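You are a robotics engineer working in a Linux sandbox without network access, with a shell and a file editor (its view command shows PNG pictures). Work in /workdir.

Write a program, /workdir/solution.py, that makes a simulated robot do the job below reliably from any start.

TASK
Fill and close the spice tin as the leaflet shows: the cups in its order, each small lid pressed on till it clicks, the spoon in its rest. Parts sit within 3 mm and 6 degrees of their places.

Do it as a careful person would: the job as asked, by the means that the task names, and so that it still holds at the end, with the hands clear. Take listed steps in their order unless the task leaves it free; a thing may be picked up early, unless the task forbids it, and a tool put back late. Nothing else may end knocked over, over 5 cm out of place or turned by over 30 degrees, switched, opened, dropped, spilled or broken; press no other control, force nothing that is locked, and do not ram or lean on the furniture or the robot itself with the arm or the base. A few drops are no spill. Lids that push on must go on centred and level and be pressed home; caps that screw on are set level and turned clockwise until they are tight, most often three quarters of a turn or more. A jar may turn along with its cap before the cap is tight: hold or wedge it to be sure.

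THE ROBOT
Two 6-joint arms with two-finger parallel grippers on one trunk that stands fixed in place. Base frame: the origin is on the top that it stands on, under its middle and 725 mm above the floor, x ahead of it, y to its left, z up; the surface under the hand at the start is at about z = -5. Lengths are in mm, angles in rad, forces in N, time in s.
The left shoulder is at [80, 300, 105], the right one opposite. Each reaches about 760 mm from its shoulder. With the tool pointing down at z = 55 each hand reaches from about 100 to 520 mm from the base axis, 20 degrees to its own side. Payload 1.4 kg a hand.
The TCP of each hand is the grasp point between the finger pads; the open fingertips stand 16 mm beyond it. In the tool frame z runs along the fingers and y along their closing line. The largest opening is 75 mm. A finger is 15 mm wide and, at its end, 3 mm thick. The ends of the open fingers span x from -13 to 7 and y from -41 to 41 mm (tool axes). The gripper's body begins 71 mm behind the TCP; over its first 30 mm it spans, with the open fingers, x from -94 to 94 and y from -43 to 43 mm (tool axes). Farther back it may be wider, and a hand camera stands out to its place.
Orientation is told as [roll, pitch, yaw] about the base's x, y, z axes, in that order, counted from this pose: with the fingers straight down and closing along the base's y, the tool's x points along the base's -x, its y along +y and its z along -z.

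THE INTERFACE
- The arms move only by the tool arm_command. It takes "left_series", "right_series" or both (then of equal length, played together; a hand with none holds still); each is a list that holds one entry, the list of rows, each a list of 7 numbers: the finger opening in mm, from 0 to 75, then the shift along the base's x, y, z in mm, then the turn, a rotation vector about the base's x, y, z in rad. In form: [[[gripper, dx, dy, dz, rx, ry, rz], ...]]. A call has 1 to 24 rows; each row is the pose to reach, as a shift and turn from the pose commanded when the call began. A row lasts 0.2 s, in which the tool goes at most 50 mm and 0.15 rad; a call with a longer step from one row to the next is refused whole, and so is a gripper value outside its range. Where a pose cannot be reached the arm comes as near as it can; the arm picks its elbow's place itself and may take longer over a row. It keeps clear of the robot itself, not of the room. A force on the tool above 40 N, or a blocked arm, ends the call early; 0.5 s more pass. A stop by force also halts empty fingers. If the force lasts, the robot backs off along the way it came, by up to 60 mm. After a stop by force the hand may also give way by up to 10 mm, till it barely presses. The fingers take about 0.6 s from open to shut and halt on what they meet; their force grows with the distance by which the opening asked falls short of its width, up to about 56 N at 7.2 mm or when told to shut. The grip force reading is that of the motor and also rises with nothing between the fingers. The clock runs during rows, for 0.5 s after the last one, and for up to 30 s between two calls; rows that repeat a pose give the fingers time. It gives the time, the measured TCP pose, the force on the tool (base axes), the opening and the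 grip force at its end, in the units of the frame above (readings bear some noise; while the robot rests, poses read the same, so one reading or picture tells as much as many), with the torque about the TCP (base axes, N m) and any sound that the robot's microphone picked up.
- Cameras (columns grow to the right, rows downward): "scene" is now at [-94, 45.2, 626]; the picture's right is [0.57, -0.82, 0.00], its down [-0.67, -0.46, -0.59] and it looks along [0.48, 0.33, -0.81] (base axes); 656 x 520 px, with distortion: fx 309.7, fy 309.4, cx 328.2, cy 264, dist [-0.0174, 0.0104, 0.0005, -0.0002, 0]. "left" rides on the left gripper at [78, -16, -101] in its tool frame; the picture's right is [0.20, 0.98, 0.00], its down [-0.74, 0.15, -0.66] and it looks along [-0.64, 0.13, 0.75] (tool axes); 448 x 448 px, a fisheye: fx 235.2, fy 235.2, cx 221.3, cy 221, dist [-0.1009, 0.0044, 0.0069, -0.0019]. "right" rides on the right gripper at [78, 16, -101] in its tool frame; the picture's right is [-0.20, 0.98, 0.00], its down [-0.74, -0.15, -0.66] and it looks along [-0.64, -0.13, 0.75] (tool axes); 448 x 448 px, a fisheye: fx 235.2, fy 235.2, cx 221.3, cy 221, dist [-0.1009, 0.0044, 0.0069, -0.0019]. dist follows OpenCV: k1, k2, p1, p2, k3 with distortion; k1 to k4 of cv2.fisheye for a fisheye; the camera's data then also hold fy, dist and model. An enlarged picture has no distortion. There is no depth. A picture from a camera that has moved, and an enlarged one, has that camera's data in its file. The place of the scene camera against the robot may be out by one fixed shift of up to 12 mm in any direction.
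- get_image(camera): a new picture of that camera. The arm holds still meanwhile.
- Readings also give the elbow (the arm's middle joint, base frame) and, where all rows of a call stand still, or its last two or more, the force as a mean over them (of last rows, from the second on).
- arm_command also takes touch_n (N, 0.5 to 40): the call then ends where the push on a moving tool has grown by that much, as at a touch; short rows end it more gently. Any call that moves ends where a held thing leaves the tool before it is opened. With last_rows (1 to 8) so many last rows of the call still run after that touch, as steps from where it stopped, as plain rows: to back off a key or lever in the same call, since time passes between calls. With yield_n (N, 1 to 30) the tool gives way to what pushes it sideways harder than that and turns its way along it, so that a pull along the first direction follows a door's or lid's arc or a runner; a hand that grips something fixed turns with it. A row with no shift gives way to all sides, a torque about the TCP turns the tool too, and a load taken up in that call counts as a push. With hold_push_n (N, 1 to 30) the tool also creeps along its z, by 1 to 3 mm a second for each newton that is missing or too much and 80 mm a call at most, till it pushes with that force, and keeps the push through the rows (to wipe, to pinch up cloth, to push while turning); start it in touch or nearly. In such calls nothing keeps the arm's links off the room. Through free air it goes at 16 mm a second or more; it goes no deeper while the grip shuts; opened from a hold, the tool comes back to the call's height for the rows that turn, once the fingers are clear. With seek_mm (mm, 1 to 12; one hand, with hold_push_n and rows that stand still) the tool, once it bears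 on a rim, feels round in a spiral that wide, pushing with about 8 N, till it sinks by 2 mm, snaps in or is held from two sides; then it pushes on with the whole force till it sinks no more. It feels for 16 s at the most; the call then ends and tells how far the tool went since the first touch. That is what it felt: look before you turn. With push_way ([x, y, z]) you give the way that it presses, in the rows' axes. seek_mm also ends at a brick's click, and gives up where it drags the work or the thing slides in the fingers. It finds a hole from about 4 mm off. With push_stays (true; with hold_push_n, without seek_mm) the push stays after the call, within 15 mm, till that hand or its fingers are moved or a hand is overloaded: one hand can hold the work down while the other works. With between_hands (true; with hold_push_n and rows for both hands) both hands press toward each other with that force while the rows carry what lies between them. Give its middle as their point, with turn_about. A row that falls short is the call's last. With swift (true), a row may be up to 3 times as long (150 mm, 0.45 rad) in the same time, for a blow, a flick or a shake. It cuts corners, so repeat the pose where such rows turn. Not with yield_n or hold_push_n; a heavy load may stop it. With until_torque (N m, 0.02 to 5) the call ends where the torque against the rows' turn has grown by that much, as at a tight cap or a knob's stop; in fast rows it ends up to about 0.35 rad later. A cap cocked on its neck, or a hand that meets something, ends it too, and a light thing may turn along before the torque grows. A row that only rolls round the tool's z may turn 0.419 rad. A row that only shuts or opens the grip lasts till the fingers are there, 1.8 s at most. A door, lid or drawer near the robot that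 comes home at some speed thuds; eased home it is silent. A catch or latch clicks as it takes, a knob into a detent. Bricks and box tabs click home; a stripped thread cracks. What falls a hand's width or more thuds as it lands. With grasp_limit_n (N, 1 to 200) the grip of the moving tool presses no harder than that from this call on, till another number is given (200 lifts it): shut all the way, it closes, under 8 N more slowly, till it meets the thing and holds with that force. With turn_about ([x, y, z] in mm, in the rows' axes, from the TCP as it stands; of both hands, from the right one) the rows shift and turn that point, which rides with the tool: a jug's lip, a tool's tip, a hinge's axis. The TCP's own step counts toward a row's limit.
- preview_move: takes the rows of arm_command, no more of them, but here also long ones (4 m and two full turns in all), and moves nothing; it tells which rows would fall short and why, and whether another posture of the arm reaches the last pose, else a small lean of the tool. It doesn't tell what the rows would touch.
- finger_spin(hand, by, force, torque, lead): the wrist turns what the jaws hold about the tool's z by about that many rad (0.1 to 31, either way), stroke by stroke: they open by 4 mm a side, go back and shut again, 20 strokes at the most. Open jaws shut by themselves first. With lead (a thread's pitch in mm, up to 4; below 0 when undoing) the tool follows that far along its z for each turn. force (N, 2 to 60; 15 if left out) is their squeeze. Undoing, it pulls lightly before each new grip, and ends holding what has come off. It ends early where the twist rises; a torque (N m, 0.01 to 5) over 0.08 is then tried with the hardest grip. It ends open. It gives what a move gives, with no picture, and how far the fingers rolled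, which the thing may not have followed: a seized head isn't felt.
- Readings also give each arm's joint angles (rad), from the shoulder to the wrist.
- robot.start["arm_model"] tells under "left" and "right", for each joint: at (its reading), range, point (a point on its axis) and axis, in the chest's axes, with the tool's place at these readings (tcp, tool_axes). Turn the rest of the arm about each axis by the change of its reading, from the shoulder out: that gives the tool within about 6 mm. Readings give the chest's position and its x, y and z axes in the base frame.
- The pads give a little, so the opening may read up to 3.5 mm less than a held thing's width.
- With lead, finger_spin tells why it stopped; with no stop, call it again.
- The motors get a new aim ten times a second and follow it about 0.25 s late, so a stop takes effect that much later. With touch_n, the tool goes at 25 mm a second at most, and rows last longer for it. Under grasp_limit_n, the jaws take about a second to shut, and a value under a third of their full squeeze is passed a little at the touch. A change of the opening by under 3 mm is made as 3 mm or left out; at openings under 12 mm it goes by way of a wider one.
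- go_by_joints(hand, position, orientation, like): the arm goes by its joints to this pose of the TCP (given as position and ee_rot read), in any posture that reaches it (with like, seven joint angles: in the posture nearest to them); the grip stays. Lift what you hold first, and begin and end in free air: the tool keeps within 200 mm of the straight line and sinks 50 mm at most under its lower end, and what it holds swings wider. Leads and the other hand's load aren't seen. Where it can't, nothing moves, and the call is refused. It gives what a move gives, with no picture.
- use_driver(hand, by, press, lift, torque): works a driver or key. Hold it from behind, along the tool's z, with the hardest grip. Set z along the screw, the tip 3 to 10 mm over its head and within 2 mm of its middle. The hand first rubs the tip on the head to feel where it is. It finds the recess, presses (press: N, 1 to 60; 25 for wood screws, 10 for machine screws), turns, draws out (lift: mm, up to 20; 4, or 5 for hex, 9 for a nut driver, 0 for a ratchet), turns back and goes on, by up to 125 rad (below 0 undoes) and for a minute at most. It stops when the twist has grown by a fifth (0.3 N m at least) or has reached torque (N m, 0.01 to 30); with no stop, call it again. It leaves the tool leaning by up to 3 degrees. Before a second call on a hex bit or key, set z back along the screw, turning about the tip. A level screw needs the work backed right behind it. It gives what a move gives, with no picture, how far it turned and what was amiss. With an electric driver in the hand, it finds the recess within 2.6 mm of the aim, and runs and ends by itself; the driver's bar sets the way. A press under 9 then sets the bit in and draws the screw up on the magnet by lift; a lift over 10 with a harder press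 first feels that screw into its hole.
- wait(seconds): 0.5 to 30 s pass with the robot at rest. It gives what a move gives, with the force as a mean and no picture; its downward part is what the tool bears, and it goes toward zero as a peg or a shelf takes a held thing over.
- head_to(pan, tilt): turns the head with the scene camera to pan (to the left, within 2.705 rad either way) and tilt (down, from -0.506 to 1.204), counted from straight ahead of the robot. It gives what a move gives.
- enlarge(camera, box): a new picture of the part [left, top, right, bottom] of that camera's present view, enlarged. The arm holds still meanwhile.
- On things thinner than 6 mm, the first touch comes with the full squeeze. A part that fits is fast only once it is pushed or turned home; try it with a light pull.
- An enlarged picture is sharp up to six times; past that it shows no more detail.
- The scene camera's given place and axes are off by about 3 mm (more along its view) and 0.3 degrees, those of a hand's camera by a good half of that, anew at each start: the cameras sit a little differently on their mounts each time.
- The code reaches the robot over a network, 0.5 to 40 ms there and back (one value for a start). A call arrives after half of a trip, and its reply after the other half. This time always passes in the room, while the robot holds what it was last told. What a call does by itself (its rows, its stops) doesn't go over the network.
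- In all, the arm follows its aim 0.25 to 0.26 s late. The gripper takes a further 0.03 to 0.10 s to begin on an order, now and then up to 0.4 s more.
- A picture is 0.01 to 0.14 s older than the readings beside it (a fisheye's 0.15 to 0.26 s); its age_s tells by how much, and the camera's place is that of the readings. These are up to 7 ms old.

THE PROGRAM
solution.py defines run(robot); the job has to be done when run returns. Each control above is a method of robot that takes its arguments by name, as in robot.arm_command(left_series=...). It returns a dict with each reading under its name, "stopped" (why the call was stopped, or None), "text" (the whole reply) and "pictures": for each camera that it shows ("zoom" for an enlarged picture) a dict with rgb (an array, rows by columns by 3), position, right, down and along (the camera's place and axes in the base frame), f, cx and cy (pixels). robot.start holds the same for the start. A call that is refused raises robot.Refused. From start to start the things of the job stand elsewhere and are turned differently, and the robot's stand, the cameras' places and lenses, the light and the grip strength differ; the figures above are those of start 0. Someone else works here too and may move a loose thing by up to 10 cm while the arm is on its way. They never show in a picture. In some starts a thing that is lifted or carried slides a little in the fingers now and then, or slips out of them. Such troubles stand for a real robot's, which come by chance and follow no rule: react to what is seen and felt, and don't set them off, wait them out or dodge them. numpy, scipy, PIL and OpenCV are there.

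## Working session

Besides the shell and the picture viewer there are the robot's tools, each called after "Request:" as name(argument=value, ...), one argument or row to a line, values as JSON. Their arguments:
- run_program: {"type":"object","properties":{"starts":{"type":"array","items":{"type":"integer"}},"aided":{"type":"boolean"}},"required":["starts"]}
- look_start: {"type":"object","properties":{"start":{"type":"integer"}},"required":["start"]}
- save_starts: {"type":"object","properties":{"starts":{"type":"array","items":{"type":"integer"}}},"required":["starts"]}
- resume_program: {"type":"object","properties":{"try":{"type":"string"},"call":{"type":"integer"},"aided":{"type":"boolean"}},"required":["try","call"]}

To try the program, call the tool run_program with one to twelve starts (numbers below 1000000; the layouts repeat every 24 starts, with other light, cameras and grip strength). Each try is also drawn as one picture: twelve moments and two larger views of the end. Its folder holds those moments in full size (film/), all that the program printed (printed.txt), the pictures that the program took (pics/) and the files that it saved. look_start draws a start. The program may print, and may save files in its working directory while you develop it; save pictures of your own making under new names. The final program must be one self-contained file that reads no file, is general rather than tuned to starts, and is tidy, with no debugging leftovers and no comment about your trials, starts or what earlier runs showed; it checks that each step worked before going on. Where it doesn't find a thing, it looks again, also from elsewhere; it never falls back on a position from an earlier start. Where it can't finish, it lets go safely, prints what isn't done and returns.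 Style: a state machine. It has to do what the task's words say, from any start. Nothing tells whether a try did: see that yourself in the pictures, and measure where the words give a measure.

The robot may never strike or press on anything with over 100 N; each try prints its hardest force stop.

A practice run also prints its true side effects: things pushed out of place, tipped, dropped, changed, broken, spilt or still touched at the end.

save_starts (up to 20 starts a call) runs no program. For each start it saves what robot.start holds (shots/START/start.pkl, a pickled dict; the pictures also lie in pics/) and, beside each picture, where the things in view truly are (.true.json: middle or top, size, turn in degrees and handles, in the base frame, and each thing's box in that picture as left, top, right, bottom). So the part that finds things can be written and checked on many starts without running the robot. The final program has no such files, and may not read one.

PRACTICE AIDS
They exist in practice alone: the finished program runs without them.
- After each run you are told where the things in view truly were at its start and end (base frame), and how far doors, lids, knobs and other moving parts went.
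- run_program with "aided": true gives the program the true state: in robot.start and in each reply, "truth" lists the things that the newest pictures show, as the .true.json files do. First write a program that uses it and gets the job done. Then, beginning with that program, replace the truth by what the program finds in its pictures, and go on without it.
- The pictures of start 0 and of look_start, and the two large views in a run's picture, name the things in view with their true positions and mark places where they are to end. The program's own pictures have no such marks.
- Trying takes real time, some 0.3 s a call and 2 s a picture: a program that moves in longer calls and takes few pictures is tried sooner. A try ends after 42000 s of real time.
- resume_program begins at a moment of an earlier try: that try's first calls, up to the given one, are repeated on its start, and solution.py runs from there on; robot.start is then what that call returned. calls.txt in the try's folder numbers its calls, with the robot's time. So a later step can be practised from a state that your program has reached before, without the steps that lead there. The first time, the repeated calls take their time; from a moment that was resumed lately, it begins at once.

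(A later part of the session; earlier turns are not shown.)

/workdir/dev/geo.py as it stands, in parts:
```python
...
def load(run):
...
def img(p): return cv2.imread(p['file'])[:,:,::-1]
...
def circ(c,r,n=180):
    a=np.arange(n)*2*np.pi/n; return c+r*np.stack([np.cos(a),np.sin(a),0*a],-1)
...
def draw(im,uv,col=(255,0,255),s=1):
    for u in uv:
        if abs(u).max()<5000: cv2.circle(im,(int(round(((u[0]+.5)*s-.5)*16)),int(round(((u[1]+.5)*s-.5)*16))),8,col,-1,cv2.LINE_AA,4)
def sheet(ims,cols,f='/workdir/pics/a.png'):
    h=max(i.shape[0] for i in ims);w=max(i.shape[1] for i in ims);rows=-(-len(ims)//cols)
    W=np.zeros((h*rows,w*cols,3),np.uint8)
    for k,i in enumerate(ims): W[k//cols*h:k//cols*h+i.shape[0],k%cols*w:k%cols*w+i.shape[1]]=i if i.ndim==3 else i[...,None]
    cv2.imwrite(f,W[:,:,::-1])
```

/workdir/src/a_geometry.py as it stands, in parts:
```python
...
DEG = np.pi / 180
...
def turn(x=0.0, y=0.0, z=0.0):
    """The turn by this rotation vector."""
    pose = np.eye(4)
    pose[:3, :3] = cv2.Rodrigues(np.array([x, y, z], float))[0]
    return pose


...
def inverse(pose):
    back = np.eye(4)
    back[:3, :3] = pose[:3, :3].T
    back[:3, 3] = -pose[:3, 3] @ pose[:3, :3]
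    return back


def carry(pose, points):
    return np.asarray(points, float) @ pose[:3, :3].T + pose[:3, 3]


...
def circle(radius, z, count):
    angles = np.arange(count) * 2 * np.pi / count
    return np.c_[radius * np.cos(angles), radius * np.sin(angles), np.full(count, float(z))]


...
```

```bash
cd /workdir && cat dev/geo.py dev/basic.py dev/t9.py solution.py mont.py
```

```text
import numpy as np, pickle, glob, json, cv2, os
from scipy.spatial.transform import Rotation as Rot
DOWN=np.diag([-1.,1,-1])
def rx(a): c,s=np.cos(a),np.sin(a); return np.array([[1,0,0],[0,c,-s],[0,s,c]])
def ry(a): c,s=np.cos(a),np.sin(a); return np.array([[c,0,s],[0,1,0],[-s,0,c]])
def rz(a): c,s=np.cos(a),np.sin(a); return np.array([[c,-s,0],[s,c,0],[0,0,1]])
BASE=np.array([60,300,105.]); 
def fk(q):
    A=rz(-q[0]); th=q[1]+q[2]+q[3]-np.pi
    p=np.array([20,0,0.])+ry(q[1])@[0,0,264]+ry(q[1]+q[2]-np.pi/2)@[245,0,60]+ry(th)@[0,0,-74.04]
    R=A@ry(th)@rx(q[4]-np.pi/2)@rz(q[5])
    return BASE+A@p+R@[-44,0,-166.3],R
def ik(p,R):
    w=p-R@[-44,0,-166.3]-BASE; ph=np.arctan2(w[1],w[0]); A=rz(ph)
    th,b,c=Rot.from_matrix(A.T@R).as_euler('YXZ')
    v=A.T@w-[20,0,0]-ry(th)@[0,0,-74.04]; d=np.hypot(v[0],v[2]); L=np.hypot(245,60)
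    q2=np.arctan2(v[0],v[2])-np.arccos((264**2+d*d-L*L)/(2*264*d))
    e=v-ry(q2)@[0,0,264]; q23=np.arctan2(e[0],e[2])+np.arctan2(60,245)
    return np.array([-ph,q2,q23-q2,th+np.pi-q23,b+np.pi/2,c])
def load(run):
    L=pickle.load(open(run+'/log.pkl','rb'))
    fs=[f for f in sorted(glob.glob(run+'/pics/*.png'),key=lambda f:int(os.path.basename(f).split('_')[0])) if '/000_' not in f]
    out=[];k=0;last=L[0][2]
    for n,(name,kw,r) in enumerate(L):
        if 'left_position' in r: last=r
        if n and r['pictures']:
            p=dict(list(r['pictures'].values())[0]); p.update(file=fs[k],n=n,cam=kw['camera'],kind=name,read=last,truth=r.get('truth')); k+=1
            p['R']=Rot.from_matrix(np.column_stack([p['right'],p['down'],p['along']])).as_matrix(); out.append(p)
    return L,out
def img(p): return cv2.imread(p['file'])[:,:,::-1]
KIT={'tin':(0,0),'black':(-93,153),'yellow':(-93,237),'white':(-93,321),'red':(-93,405),'brown':(-7,153),'pink':(-7,237),'green':(-7,321),'big':(107,-300),
 'l0':(-97,-150),'l1':(-27,-150),'l2':(-97,-234),'l3':(-27,-234),'l4':(-97,-318),'l5':(-27,-318),'l6':(-97,-402)}
NM={'round spice tin':'tin','salt cup':'white','turmeric cup':'yellow','chilli cup':'red','mustard cup':'black','fennel cup':'green','cumin cup':'brown','rock salt cup':'pink','big tin lid':'big'}
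def kit(truth):
    A=np.array([KIT[NM[t['name']]] for t in truth if t['name'] in NM],float); B=np.array([t['centre'][:2] for t in truth if t['name'] in NM])
    a=(A-A.mean(0))@[1,1j]; b=(B-B.mean(0))@[1,1j]; yaw=np.angle((b*a.conj()).sum())
    c=np.array([*B.mean(0),0])-rz(yaw)@[*A.mean(0),0]; c[2]=truth[0]['foot_top_z'][0]
    return c,yaw,{k:c+rz(yaw)@[*v,0] for k,v in KIT.items()}
def proj(p,X,t=None,R=None):
    t=p['position'] if t is None else t; R=p['R'] if R is None else R
    v=(X-t)@R; z=np.maximum(v[...,2],1e-3)
    return np.stack([p['cx']+p['f']*v[...,0]/z,p['cy']+p['f']*v[...,1]/z],-1)
def circ(c,r,n=180):
    a=np.arange(n)*2*np.pi/n; return c+r*np.stack([np.cos(a),np.sin(a),0*a],-1)
RIM={'tin':(94,64),'big':(95,11),'cup':(29,34),'lid':(28.5,7)}
def kind(k): return k if k in('tin','big') else 'lid' if k[0]=='l' else 'cup'
def draw(im,uv,col=(255,0,255),s=1):
    for u in uv:
        if abs(u).max()<5000: cv2.circle(im,(int(round(((u[0]+.5)*s-.5)*16)),int(round(((u[1]+.5)*s-.5)*16))),8,col,-1,cv2.LINE_AA,4)
def sheet(ims,cols,f='/workdir/pics/a.png'):
    h=max(i.shape[0] for i in ims);w=max(i.shape[1] for i in ims);rows=-(-len(ims)//cols)
    W=np.zeros((h*rows,w*cols,3),np.uint8)
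    for k,i in enumerate(ims): W[k//cols*h:k//cols*h+i.shape[0],k%cols*w:k%cols*w+i.shape[1]]=i if i.ndim==3 else i[...,None]
    cv2.imwrite(f,W[:,:,::-1])
import numpy as np, pickle, time, cv2
from scipy.spatial.transform import Rotation as Rot
R0=np.diag([-1.,1,-1])
def Rz(a): return Rot.from_rotvec([0,0,a]).as_matrix()
class Bot:
    def __init__(s,robot):
        s.robot=robot; s.log=[('start',{},s.strip(robot.start))]; s.last=robot.start; s.n=0
        s.p={h:np.array(robot.start[h+'_position'],float) for h in('left','right')}
        s.R={h:Rot.from_euler('xyz',robot.start[h+'_ee_rot']).as_matrix() for h in('left','right')}
        s.g={'left':75.,'right':75.}
    def strip(s,r):
        d={a:b for a,b in r.items() if a!='pictures'}
        d['pictures']={c:{k:v for k,v in p.items() if k!='rgb'} for c,p in r['pictures'].items()}
        return d
    def call(s,name,**k):
        r=getattr(s.robot,name)(**k); s.n+=1
        s.log.append((name,k,s.strip(r)))
        if 'left_position' in r: s.last=r
        return r
    def go(s,p=None,R=None,g=None,hand='left',step=30,hold=0,**kw):
        p=s.p[hand] if p is None else np.array(p,float); R=s.R[hand] if R is None else R
        if g is not None: s.g[hand]=g
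        d=p-s.p[hand]; rv=Rot.from_matrix(R@s.R[hand].T).as_rotvec()
        n=min(24-hold,max(1,int(np.ceil(max(np.linalg.norm(d)/step,np.linalg.norm(rv)/0.13)))))
        rows=[[float(x) for x in (s.g[hand],*(d*(i+1)/n),*(rv*(i+1)/n))] for i in range(n)]
        rows+=[rows[-1]]*hold
        r=s.call('arm_command',**{hand+'_series':[rows]},**kw)
        s.p[hand]=p; s.R[hand]=R
        er=Rot.from_matrix(Rot.from_euler('xyz',r[hand+'_ee_rot']).as_matrix()@R.T).as_rotvec()
        print(s.n,r['time_s'],np.round(p,1),'err',np.round(np.array(r[hand+'_position'])-p,1),np.round(er,3),'F',r[hand+'_ft_force'],'g',r[hand+'_opening'],r[hand+'_grip_force'],r['stopped'] or '',[ (k,v) for k,v in r.items() if 'sound' in k or 'heard' in k] or '')
        return r
    def save(s): pickle.dump(s.log,open('log.pkl','wb'))
from geo import fk,ik,rx,ry,rz,BASE,kit
rv=lambda v:cv2.Rodrigues(np.asarray(v,float))[0]
Y8=np.r_[np.radians([-0.38,0.18,0.85,-2.44,-1.44,-1.84]),[2.11,-2.82,0.16],np.radians([0.29,-0.13,-0.08]),[-7.49,1.01,-1.89],np.radians([-0.02,-1.68,0.09]),np.radians([.6,-.11,-.1])]
Y0=np.r_[np.radians([-0.51,0.25,0.66,2.85,-1.99,3.52]),[-0.10,-0.05,-0.15],np.radians([0.05,0.01,0.01]),[13.24,3.07,-2.93],np.radians([0.28,-1.55,0.13]),np.radians([0.73,-0.12,-0.13])]
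def toread(y,p,R):
    B=rv(y[15:18]); q=ik(BASE+B.T@(p-y[12:15]-BASE),B.T@R)-y[:6]
    a=np.sin(q[1]); b=np.sin(q[1]+q[2]-.24)-1
    return fk(q-np.array([0,y[18]*a+y[19]*b,y[20]*b,0,0,0]))
def fishbox(p,X,half):
    v=np.array([(X-p['position'])@p[k] for k in('right','down','along')]); th=np.arctan2(np.hypot(*v[:2]),v[2]); k=p['dist']
    d=th*(1+k[0]*th**2+k[1]*th**4+k[2]*th**6+k[3]*th**8); u=v[:2]/np.hypot(*v[:2])*d*p['f']+[p['cx'],p['cy']]
    return [int(x) for x in np.clip([*(u-half),*(u+half)],0,447)]
import sys,time; sys.path.insert(0,'/workdir/dev')
import geo
exec(open('/workdir/src/a_geometry.py').read()+open('/workdir/src/b_sight.py').read())
np.set_printoptions(precision=2,suppress=True,linewidth=200)
import pickle
SH={'tin':TIN,'big':BIG_LID,'cup':CUP,'lid':SMALL_LID}
rec=[]
for runs in (['005_start8'],['005_start1'],['005_start0','006_start0']):
    S=Scene(); L,P=geo.load('/workdir/runs/'+runs[0]); c,yaw,K=geo.kit(L[0][2]['truth'])
    for k,v in K.items():
        t=S.add_part(k,SH[geo.kind(k)]); S.put(t,shift(v[0],v[1])@turn(z=yaw),spread(.1,.03,.02,.1)); t.known=True; t.unsure=False
    v=c+geo.rz(yaw)@[39,405,0]; t=S.add_part('spoon',SPOON); S.put(t,shift(v[0],v[1])@turn(z=yaw),spread(.5,.03,.02,.1)); t.known=True; t.unsure=False
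    P=P[-7:]+P[:-8][::-1]
    if len(runs)>1: P+=[p for p in geo.load('/workdir/runs/'+runs[1])[1][:13] if p['cam']=='left']
    for p in P:
        t0=time.time(); p['rgb']=geo.img(p); r=p['read']
        S.hand_moved(np.delete(r['left_joint angles'],2),r['left_opening'])
        pic=S.picture(p,S.hand_camera if p['cam']=='left' else S.head_camera)
        seen,exp=S.observe(pic)
        if len(runs)>1 and p['n']%4<2: print(p['n'],round(time.time()-t0,2),difference(S.hand.local,np.eye(4))*[1,1,1,57,57,57],' '.join(f'{k.name}:{v:.2f}' for k,v in seen.items()),[e.name for e in exp if e not in seen])
        del p['rgb']; rec.append((p,S.pose(pic.camera),{k.name:S.pose(k) for k in seen},S.hand_camera.local))
    print(runs,S.arm_errors*np.r_[[57]*6,1,1,1,[57]*6],difference(S.hand_camera.local,CAMERA_SEAT)*[1,1,1,57,57,57])
pickle.dump(rec,open('rec.pkl','wb'))
import sys; sys.path.insert(0,'/workdir/dev')
from basic import *
def run(robot):
    sys.stdout=open('out.txt','w')
    b=Bot(robot)
    try: main(b,robot)
    finally: b.save(); sys.stdout.flush()
def main(b,robot):
    c,yaw,K=kit(robot.start['truth'])
    def go(p,a=0,tilt=0,**k): return b.go(*toread(Y0,np.array(p,float),rz(yaw+a)@ry(-tilt)),**k)
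    Z=np.array([0,0,1.])
    def zl(box): b.call('enlarge',camera='left',box=box)
    b.go([330,-190,130],rz(1.57)@ry(-0.87),hand='right')
    pr=b.call('get_image',camera='right')['pictures']['right']
    def zr(half=38,dz=-10): b.call('enlarge',camera='right',box=fishbox(pr,b.p['left']+Z*dz,half))
    S=np.array([330,-40,165.])
    go(c+Z*120); zl([180,30,260,110]); zl([300,130,380,210]); zl([180,190,260,270]); zl([170,120,270,220])
    go(K['big']+[-60,0,100],-1.0); go(K['big']+[-52,-20,62],-1.57); zl([130,70,310,250]); zl([170,110,270,210])
    go(S,0,.3); zr(); go(S,-1.57,.3,g=58,hold=2); zr(); zl([140,130,320,290])
    go(S,-1.57,.3,g=14,hold=3); zr(); zl([170,140,270,240])
    go(c+Z*130,g=75); go(K['black']+Z*110,0.8); go(K['black']+Z*65,0.8); zl([140,110,300,270]); go(K['black']+Z*38,0.8,step=8)
    b.go(g=0,grasp_limit_n=15); zl([140,110,300,270])
    go(K['black']+Z*125,0.8,step=15); zl([140,110,300,270]); go(c+Z*125); zl([100,40,340,260])
    go(S,0,.2); zr(dz=-20); go(c+Z*125); go(c+Z*56,step=15); zl([120,60,320,260])
    for z in (50,46,44,42,41,40,39,38,37): go(c+Z*z,hold=2)
    zl([120,60,320,260]); b.go(g=64); go(c+Z*110);  zl([100,40,340,260])
    go(K['l1']+Z*100,-.5,g=35); go(K['l1']+Z*45,-.5); zl([140,110,300,270]); go(K['l1']+Z*27,-.5,step=8)
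    b.go(g=0,grasp_limit_n=40); zl([140,110,300,270]); go(K['l1']+Z*110,-.5,step=15); zl([140,110,300,270])
    go(S-Z*20,0,.05); zr(); go(c+Z*110); go(c+Z*70); zl([140,110,300,270])
    for z in (65,62,60,58,56,54,52,50,48,46,44,42,40):
        r=go(c+Z*z,hold=2); print([l for l in r['text'].split('\n') if not l.startswith(('right','chest','head','left_','time','left joints'))])
        if z in (62,56,40): zl([140,110,300,270])
    go(c+Z*54,hold=2); b.go(g=30); go(c+Z*80); zl([140,110,300,270]); go(c+Z*120,g=50)
    go(K['big']+Z*80,-.5); go(K['big']+Z*60,-.5); zl([100,40,340,260]); go(K['big']+Z*33,-.5,step=8); b.go(g=0,grasp_limit_n=200); zl([100,40,340,260])
    go(K['big']+Z*110,-.5,step=15,hold=2); zl([100,40,340,260]); go([280,80,140],-.5,hold=2); zr(60); b.call('enlarge',camera='right',box=fishbox(pr,b.p['left']+[-85,0,-25],38))
import sys
from PIL import Image, ImageDraw
out=sys.argv[1]; cols=int(sys.argv[2]); sc=float(sys.argv[3]); fs=sys.argv[4:]
ims=[Image.open(f).convert('RGB') for f in fs]
ims=[i.resize((int(i.width*sc),int(i.height*sc)),Image.LANCZOS) for i in ims]
w=max(i.width for i in ims);h=max(i.height for i in ims)
rows=(len(ims)+cols-1)//cols
W=Image.new('RGB',(w*cols,h*rows))
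for k,(i,f) in enumerate(zip(ims,fs)):
    ImageDraw.Draw(i).text((2,2),f[-28:],fill=(255,255,0))
    W.paste(i,((k%cols)*w,(k//cols)*h))
W.save(out)
```

View /workdir/start0/pics/000_scene.png

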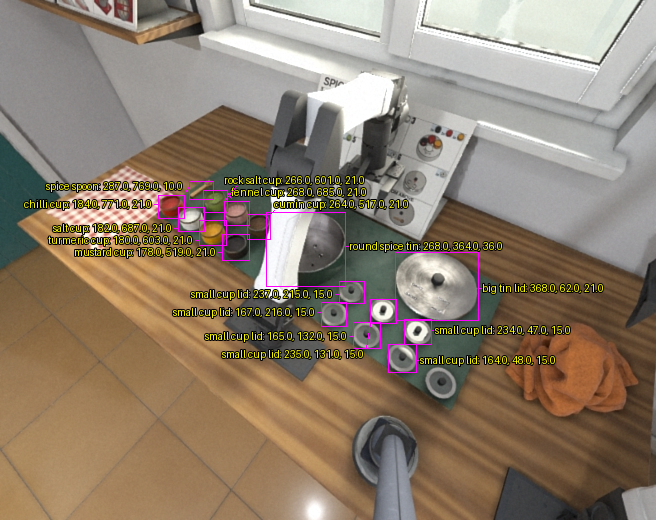

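```bash
cd /workdir && ls runs/006_start0/pics/*.png | xargs -n1 basename | tr '\n' ' '; echo; ls runs/005_start0/pics/*.png | xargs -n1 basename | tr '\n' ' '; echo; cat dev/t4.py; python3 mont.py pics/a.png 4 0.9 $(ls runs/006_start0/pics/*.png | sed -n 5,12p)
```

```text
000_left.png 000_right.png 000_scene.png 002_right.png 004_zoom.png 005_zoom.png 006_zoom.png 007_zoom.png 011_zoom.png 012_zoom.png 014_zoom.png 017_zoom.png 018_zoom.png 020_zoom.png 021_zoom.png 026_zoom.png 030_zoom.png 032_zoom.png 034_zoom.png 037_zoom.png 041_zoom.png 053_zoom.png 056_zoom.png 060_zoom.png 063_zoom.png 065_zoom.png 068_zoom.png 071_zoom.png 075_zoom.png 079_zoom.png 090_zoom.png 094_zoom.png 099_zoom.png 103_zoom.png 105_zoom.png 107_zoom.png 108_zoom.png 
000_left.png 000_right.png 000_scene.png 003_zoom.png 005_zoom.png 008_zoom.png 010_zoom.png 012_zoom.png 014_zoom.png 017_zoom.png 019_zoom.png 021_zoom.png 023_zoom.png 026_zoom.png 028_zoom.png 030_zoom.png 032_zoom.png 034_zoom.png 037_zoom.png 039_zoom.png 041_zoom.png 044_zoom.png 046_zoom.png 048_zoom.png 051_zoom.png 053_zoom.png 055_zoom.png 058_zoom.png 060_zoom.png 062_zoom.png 067_scene.png 068_zoom.png 069_zoom.png 070_zoom.png 071_zoom.png 072_zoom.png 073_zoom.png 074_zoom.png 
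from fit import *
out=pickle.load(open('fit1.pkl','rb'))
G={'tin':(np.arange(84,98,.1),np.arange(-2,68,.2)),'big':(np.arange(85,99,.1),np.arange(-2,33,.1)),'cup':(np.arange(19,33,.1),np.arange(-2,38,.1)),'lid':(np.arange(4,32,.1),np.arange(-2,24,.1))}
acc={k:0 for k in G};cnt={k:0 for k in G}
for s,(P,K,yaw) in out.items():
    for p in [P[0]]+P[16:]:
        if p['fr']<.45: continue
        E=Edges(img(p))
        xx,yy,xy=(E.gx**2).sum(2),(E.gy**2).sum(2),(E.gx*E.gy).sum(2); mag=np.sqrt(np.hypot(xx-yy,2*xy))
        m=mag/(cv2.GaussianBlur(mag,(0,0),1.5)+1.5)
        for k,v in K.items():
            u=proj(p,v,p['t1'],p['R1'])
            if not inside(E,u[None],20)[0]: continue
            rr,zz=G[kind(k)]; R,Z=np.meshgrid(rr,zz)
            for a in np.arange(24)*np.pi/12:
                uv=proj(p,v+np.stack([R*np.cos(a),R*np.sin(a),Z],-1),p['t1'],p['R1']).astype(np.float32)
                acc[kind(k)]+=cv2.remap(m,uv,None,cv2.INTER_LINEAR); cnt[kind(k)]+=cv2.remap(np.ones_like(m),uv,None,cv2.INTER_LINEAR)
from scipy.ndimage import maximum_filter
ims=[]
for k in G:
    a=acc[k]/cnt[k]; pk=np.argwhere((a==maximum_filter(a,15)))
    print(k,sorted([(round(float(a[i,j]),2),round(float(G[k][0][j]),1),round(float(G[k][1][i]),1)) for i,j in pk])[::-1][:7])
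    ims.append(cv2.normalize(a[::-1],None,0,255,cv2.NORM_MINMAX).astype(np.uint8))
sheet(ims,4)
```

View /workdir/pics/a.png

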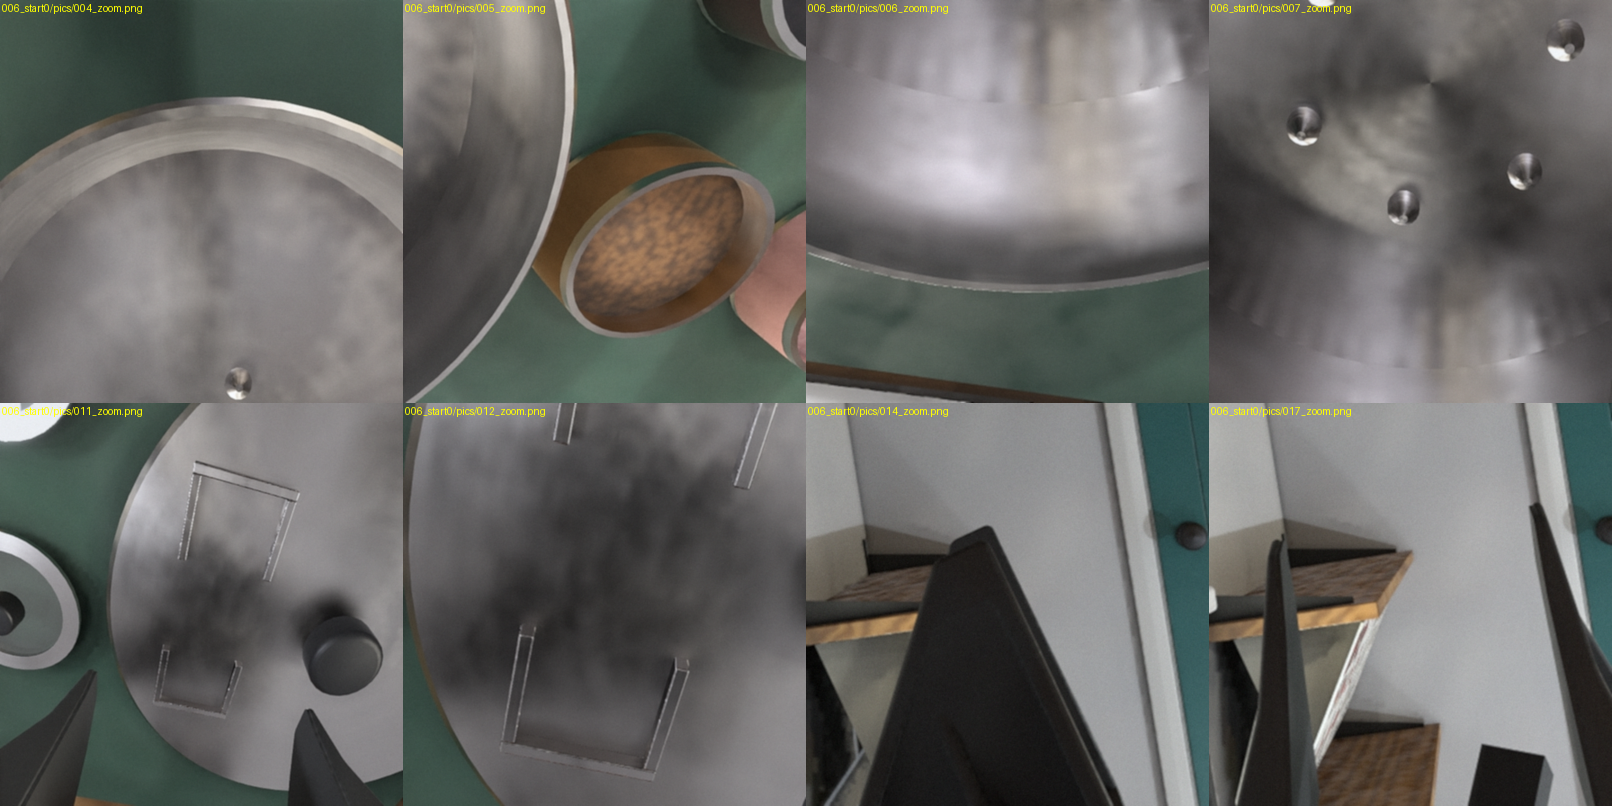

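```bash
cd /workdir/dev && export OMP_NUM_THREADS=1 OPENBLAS_NUM_THREADS=1 && cat > t10.py <<'E'
import sys; sys.path.insert(0,'/workdir/dev')
import geo,pickle
exec(open('/workdir/src/a_geometry.py').read())
rec=pickle.load(open('rec.pkl','rb'))
def rect(p,cam,pose,z,xr,yr,s):
    X,Y=np.meshgrid(np.arange(*xr,s),np.arange(*yr,s)); v=carry(inverse(cam)@pose,np.dstack([X,Y,0*X+z]))
    uv=(np.array([p['cx'],p['cy']])-.5+p['f']*v[...,:2]/v[...,2:]).astype(np.float32)
    return cv2.remap(np.ascontiguousarray(geo.img(p)),uv,None,cv2.INTER_CUBIC)
if __name__=='__main__':
  ims=[]
  for i,(p,cam,T,m) in enumerate(rec):
    if 'tin' in T:
        im=rect(p,cam,T['tin'],2,(-50,50),(-50,50),.25)
        if (im.sum(2)>0).mean()>.75:
            print(i,p['file'],p['cam'],round(p['f']),carry(inverse(T['tin']),cam[:3,3]).round())
            for a in carry(turn(z=30*DEG),circle(35,0,6)): geo.draw(im,(geo.circ(a,4.2,24)[:,:2]+50)*4)
            ims.append(im)
  geo.sheet(ims[-12:],4)
E
python3 t10.py
```

```text
0 /workdir/runs/005_start8/pics/068_zoom.png scene 1548 [-310. -343.  634.]
6 /workdir/runs/005_start8/pics/074_zoom.png scene 772 [-310. -344.  631.]
11 /workdir/runs/005_start8/pics/053_zoom.png left 249 [-83. 147. 254.]
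17 /workdir/runs/005_start8/pics/039_zoom.png left 249 [ -83. -177.  226.]
18 /workdir/runs/005_start8/pics/037_zoom.png left 249 [-83. -16. 205.]
19 /workdir/runs/005_start8/pics/034_zoom.png left 249 [-83. -54. 205.]
20 /workdir/runs/005_start8/pics/032_zoom.png left 249 [-83. -15. 206.]
21 /workdir/runs/005_start8/pics/030_zoom.png left 249 [-85.  26. 206.]
22 /workdir/runs/005_start8/pics/028_zoom.png left 249 [-84. -14. 206.]
23 /workdir/runs/005_start8/pics/026_zoom.png left 249 [-140.  -15.  205.]
24 /workdir/runs/005_start8/pics/023_zoom.png left 249 [-82. -16. 206.]
25 /workdir/runs/005_start8/pics/021_zoom.png left 249 [-31. -16. 206.]
26 /workdir/runs/005_start8/pics/019_zoom.png left 249 [-84. -15. 206.]
27 /workdir/runs/005_start8/pics/017_zoom.png left 249 [-60.  56. 205.]
28 /workdir/runs/005_start8/pics/014_zoom.png left 249 [-84. -16. 205.]
29 /workdir/runs/005_start8/pics/012_zoom.png left 249 [-66. -49. 207.]
30 /workdir/runs/005_start8/pics/010_zoom.png left 249 [-35. -73. 209.]
31 /workdir/runs/005_start8/pics/008_zoom.png left 249 [-66. -49. 207.]
32 /workdir/runs/005_start8/pics/005_zoom.png left 249 [-83. -14. 206.]
33 /workdir/runs/005_start8/pics/003_zoom.png left 249 [-85. -14. 255.]
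34 /workdir/runs/005_start1/pics/069_zoom.png scene 1350 [-340. -380.  616.]
40 /workdir/runs/005_start1/pics/075_zoom.png scene 672 [-315. -402.  613.]
45 /workdir/runs/005_start1/pics/053_zoom.png left 249 [-80. 117. 255.]
46 /workdir/runs/005_start1/pics/051_zoom.png left 249 [ -94. -130.  253.]
51 /workdir/runs/005_start1/pics/039_zoom.png left 249 [ -98. -171.  224.]
52 /workdir/runs/005_start1/pics/037_zoom.png left 249 [-88.  -8. 209.]
53 /workdir/runs/005_start1/pics/035_zoom.png left 249 [-90. -46. 209.]
54 /workdir/runs/005_start1/pics/033_zoom.png left 249 [-88.  -4. 208.]
55 /workdir/runs/005_start1/pics/030_zoom.png left 249 [-84.  35. 208.]
56 /workdir/runs/005_start1/pics/028_zoom.png left 249 [-87.  -5. 210.]
57 /workdir/runs/005_start1/pics/026_zoom.png left 249 [-148.   -2.  208.]
58 /workdir/runs/005_start1/pics/024_zoom.png left 249 [-87.  -9. 210.]
59 /workdir/runs/005_start1/pics/022_zoom.png left 249 [-36. -12. 210.]
60 /workdir/runs/005_start1/pics/019_zoom.png left 249 [-85.  -6. 209.]
61 /workdir/runs/005_start1/pics/017_zoom.png left 249 [-54.  66. 211.]
62 /workdir/runs/005_start1/pics/015_zoom.png left 249 [-85.  -6. 209.]
63 /workdir/runs/005_start1/pics/012_zoom.png left 249 [-73. -43. 210.]
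64 /workdir/runs/005_start1/pics/010_zoom.png left 249 [-45. -73. 209.]
65 /workdir/runs/005_start1/pics/008_zoom.png left 249 [-73. -46. 209.]
66 /workdir/runs/005_start1/pics/006_zoom.png left 249 [-87.  -8. 209.]
67 /workdir/runs/005_start1/pics/003_zoom.png left 249 [-86.  -8. 258.]
68 /workdir/runs/005_start0/pics/068_zoom.png scene 1462 [-356. -317.  627.]
74 /workdir/runs/005_start0/pics/074_zoom.png scene 728 [-357. -318.  625.]
79 /workdir/runs/005_start0/pics/053_zoom.png left 249 [-75. 135. 260.]
80 /workdir/runs/005_start0/pics/051_zoom.png left 249 [ -71. -141.  263.]
85 /workdir/runs/005_start0/pics/039_zoom.png left 249 [ -71. -178.  234.]
86 /workdir/runs/005_start0/pics/037_zoom.png left 249 [-74. -25. 216.]
87 /workdir/runs/005_start0/pics/034_zoom.png left 249 [-72. -62. 216.]
88 /workdir/runs/005_start0/pics/032_zoom.png left 249 [-73. -25. 216.]
89 /workdir/runs/005_start0/pics/030_zoom.png left 249 [-74.  16. 216.]
90 /workdir/runs/005_start0/pics/028_zoom.png left 249 [-75. -25. 215.]
91 /workdir/runs/005_start0/pics/026_zoom.png left 249 [-133.  -26.  215.]
92 /workdir/runs/005_start0/pics/023_zoom.png left 249 [-74. -26. 215.]
93 /workdir/runs/005_start0/pics/021_zoom.png left 249 [-23. -24. 215.]
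94 /workdir/runs/005_start0/pics/019_zoom.png left 249 [-74. -25. 215.]
95 /workdir/runs/005_start0/pics/017_zoom.png left 249 [-59.  55. 209.]
96 /workdir/runs/005_start0/pics/014_zoom.png left 249 [-73. -24. 216.]
97 /workdir/runs/005_start0/pics/012_zoom.png left 249 [-52. -58. 217.]
98 /workdir/runs/005_start0/pics/010_zoom.png left 249 [-18. -79. 217.]
99 /workdir/runs/005_start0/pics/008_zoom.png left 249 [-52. -58. 217.]
100 /workdir/runs/005_start0/pics/005_zoom.png left 249 [-76. -25. 216.]
101 /workdir/runs/005_start0/pics/003_zoom.png left 249 [-75. -25. 266.]
```

View /workdir/pics/a.png

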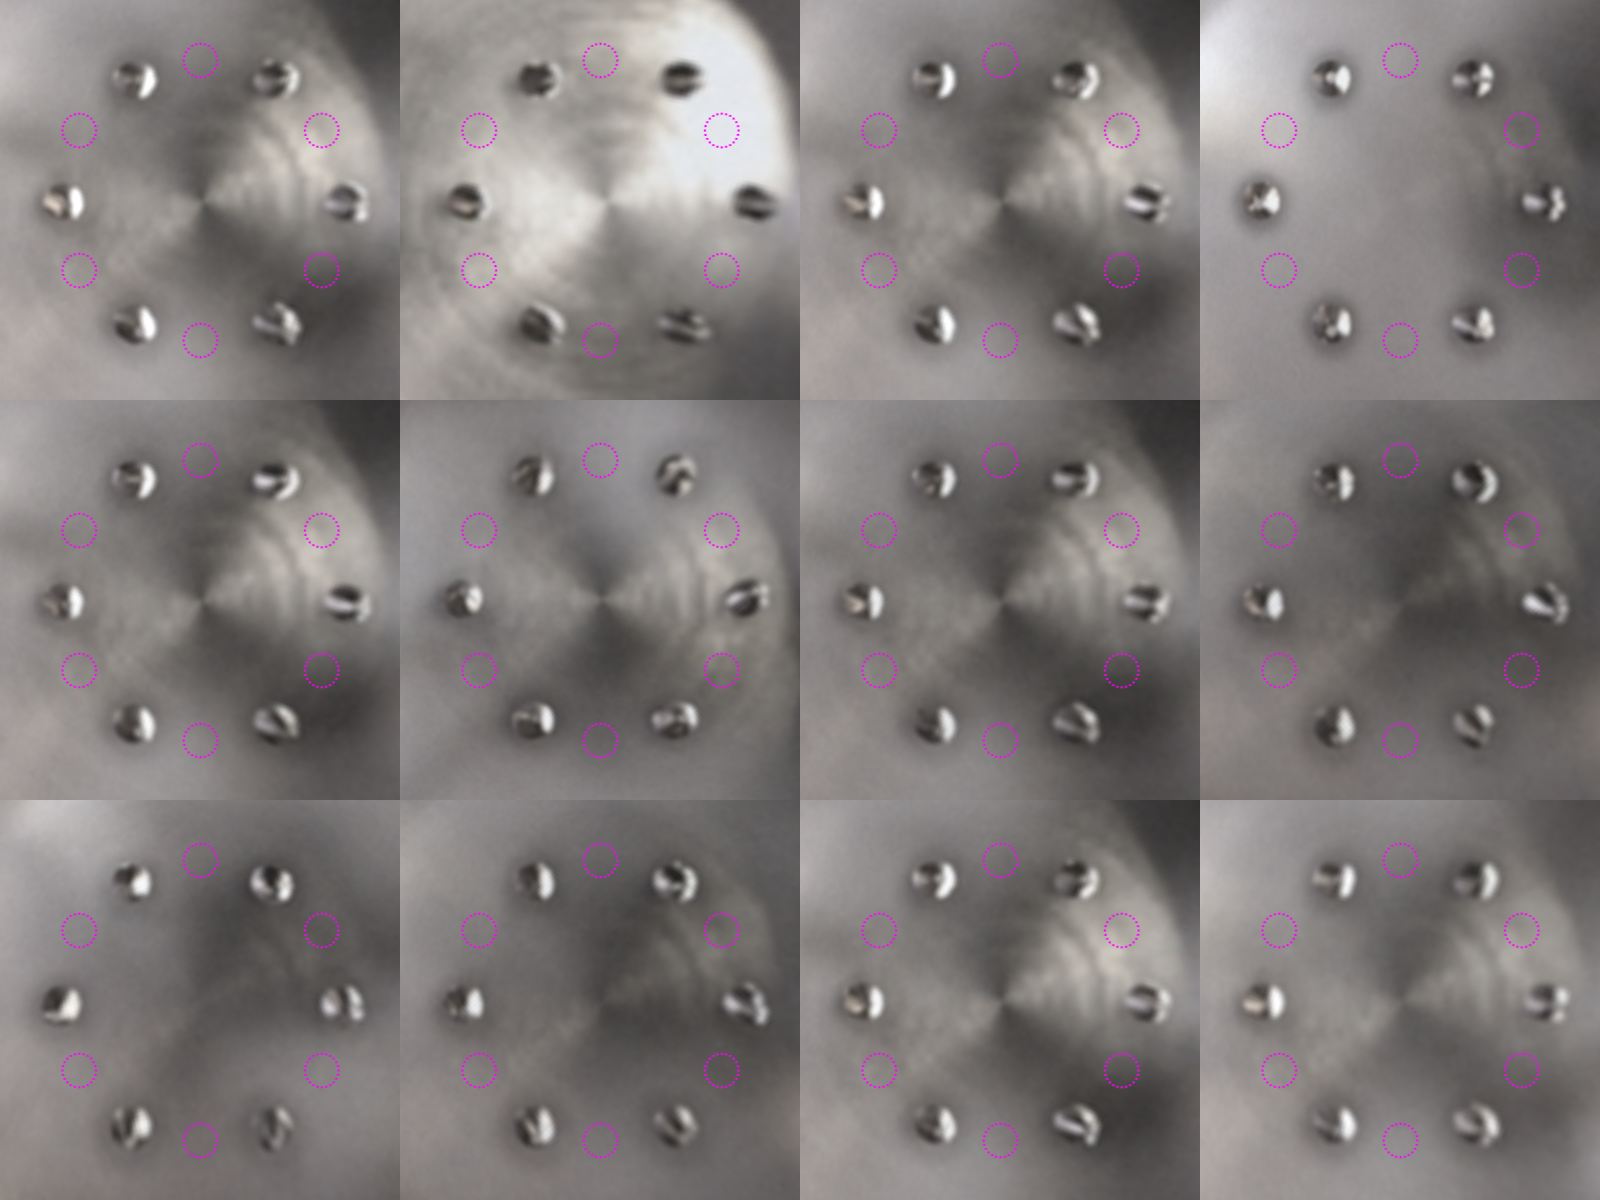

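```bash
cd /workdir && ls runs/002_start8/pics runs/003_start8/pics runs/004_start8/pics | grep png | tr '\n' ' '; ls pics; cat start0/pics/000_scene.true.json 2>/dev/null | head -50; ls start0 start0/pics shots/0 shots/0/pics; python3 mont.py pics/a.png 4 0.6 $(ls runs/002_start8/pics/*zoom.png runs/003_start8/pics/*zoom.png | head -16)
```

```text
000_left.png 000_right.png 000_scene.png 001_scene.png 002_zoom.png 003_zoom.png 004_zoom.png 005_zoom.png 006_zoom.png 007_zoom.png 008_zoom.png 009_zoom.png 010_zoom.png 000_left.png 000_right.png 000_scene.png 000_left.png 000_right.png 000_scene.png 003_left.png 004_scene.png 006_left.png 007_zoom.png 008_zoom.png 009_zoom.png 010_zoom.png 011_zoom.png a.png
b.png
m0.png
m1.png
shots/0:
pics
start.pkl

shots/0/pics:
000_left.json
000_left.png
000_left.true.json
000_right.json
000_right.png
000_right.true.json
000_scene.json
000_scene.png
000_scene.true.json

start0:
pics

start0/pics:
000_left.json
000_left.png
000_right.json
000_right.png
000_scene.json
000_scene.pngls: cannot access 'runs/003_start8/pics/*zoom.png': No such file or directory
```

View /workdir/pics/a.png

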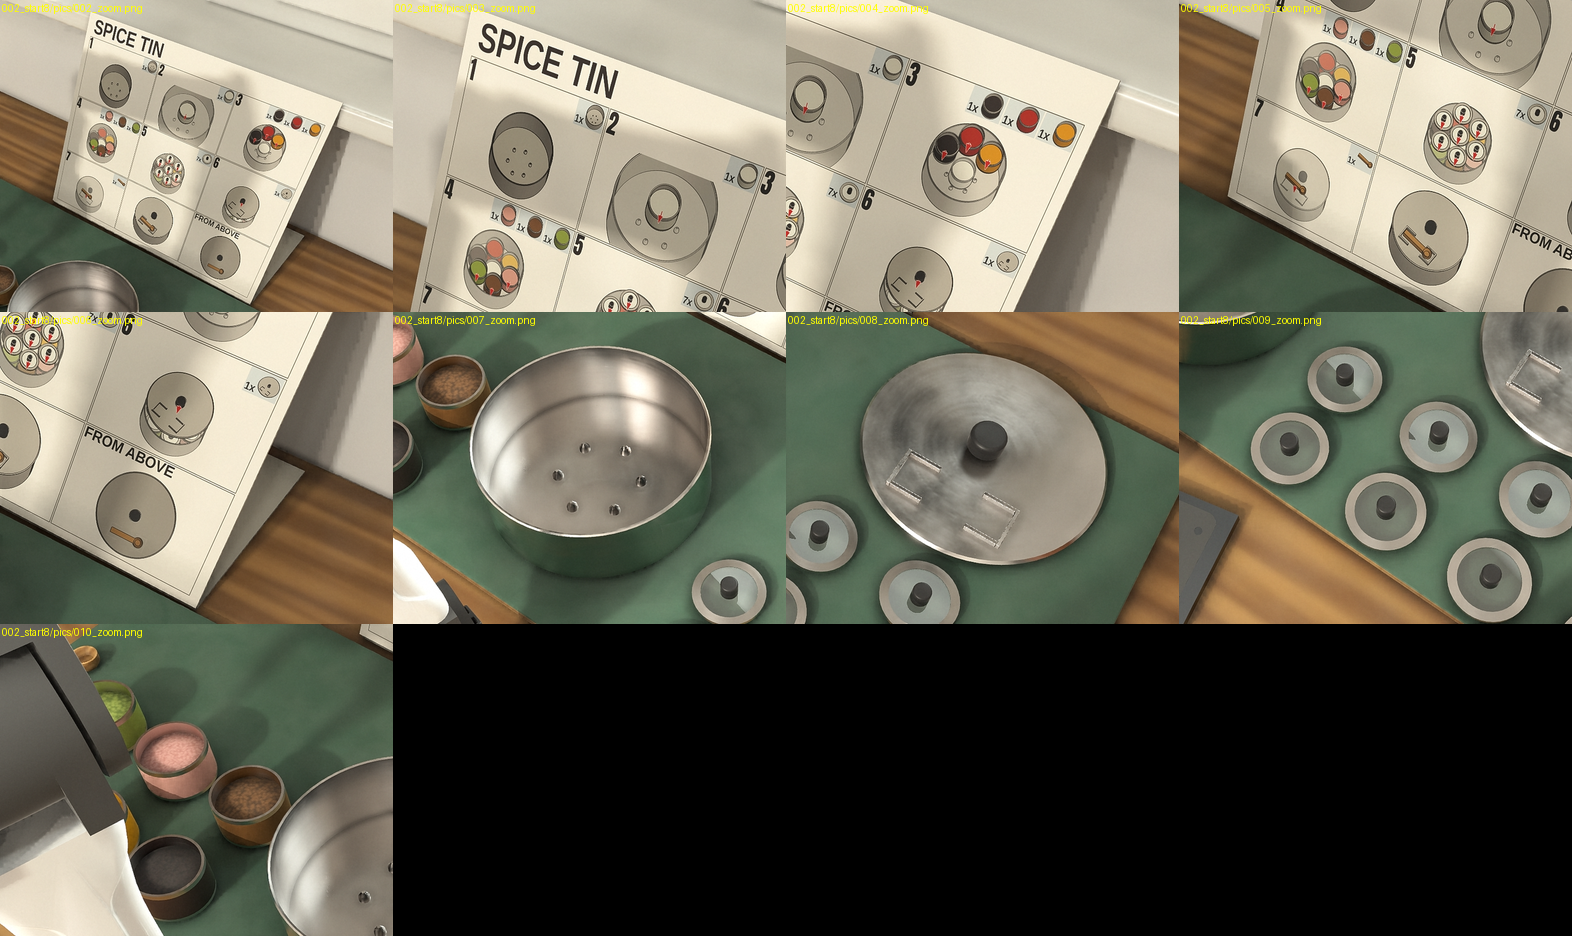

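```bash
cd /workdir && cat > dev/t11.py <<'E'
import json,cv2,numpy as np
d='/workdir/runs/002_start8/pics/'
def ld(n):
    j=json.load(open(d+n+'.json')); return j,cv2.imread(d+n+'.png')
j,im=ld('002_zoom'); print(j)
def ray(j,u):
    return np.array(j['right'])*(u[0]-j['cx'])/j['f']+np.array(j['down'])*(u[1]-j['cy'])/j['f']+np.array(j['along'])
cs=np.array([[90,12],[342,102],[250,304],[53,199]])/.6
W,H=1700,1400
Hm=cv2.getPerspectiveTransform(np.float32([[0,0],[W,0],[W,H],[0,H]]),np.float32(cs))
g=np.dstack(np.meshgrid(np.arange(W),np.arange(H))).astype(np.float32)
uv=cv2.perspectiveTransform(g,Hm)
R=np.c_[j['right'],j['down'],j['along']]
rays=np.dstack([(uv-[j['cx'],j['cy']])/j['f'],np.ones((H,W))])@R.T
out=cv2.remap(im,uv,None,cv2.INTER_CUBIC)
for n in ('003_zoom','004_zoom','005_zoom','006_zoom'):
    j,im=ld(n); v=rays@np.c_[j['right'],j['down'],j['along']]; u=(v[...,:2]/v[...,2:]*j['f']+[j['cx'],j['cy']]).astype(np.float32)
    ok=(u[...,0]>1)&(u[...,1]>1)&(u[...,0]<im.shape[1]-2)&(u[...,1]<im.shape[0]-2)
    out[ok]=cv2.remap(im,u,None,cv2.INTER_CUBIC)[ok]
cv2.imwrite('/workdir/pics/leaflet.png',out)
E
python3 dev/t11.py
```

```text
{'position': [-90.8, 29.6, 620.8], 'right': [0.3937, -0.9192, 0.0], 'down': [-0.7791, -0.3337, -0.5307], 'along': [0.4878, 0.2089, -0.8476], 'f': 845.3, 'cx': 245.2, 'cy': 608.5, 'age_s': 0.053}
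```

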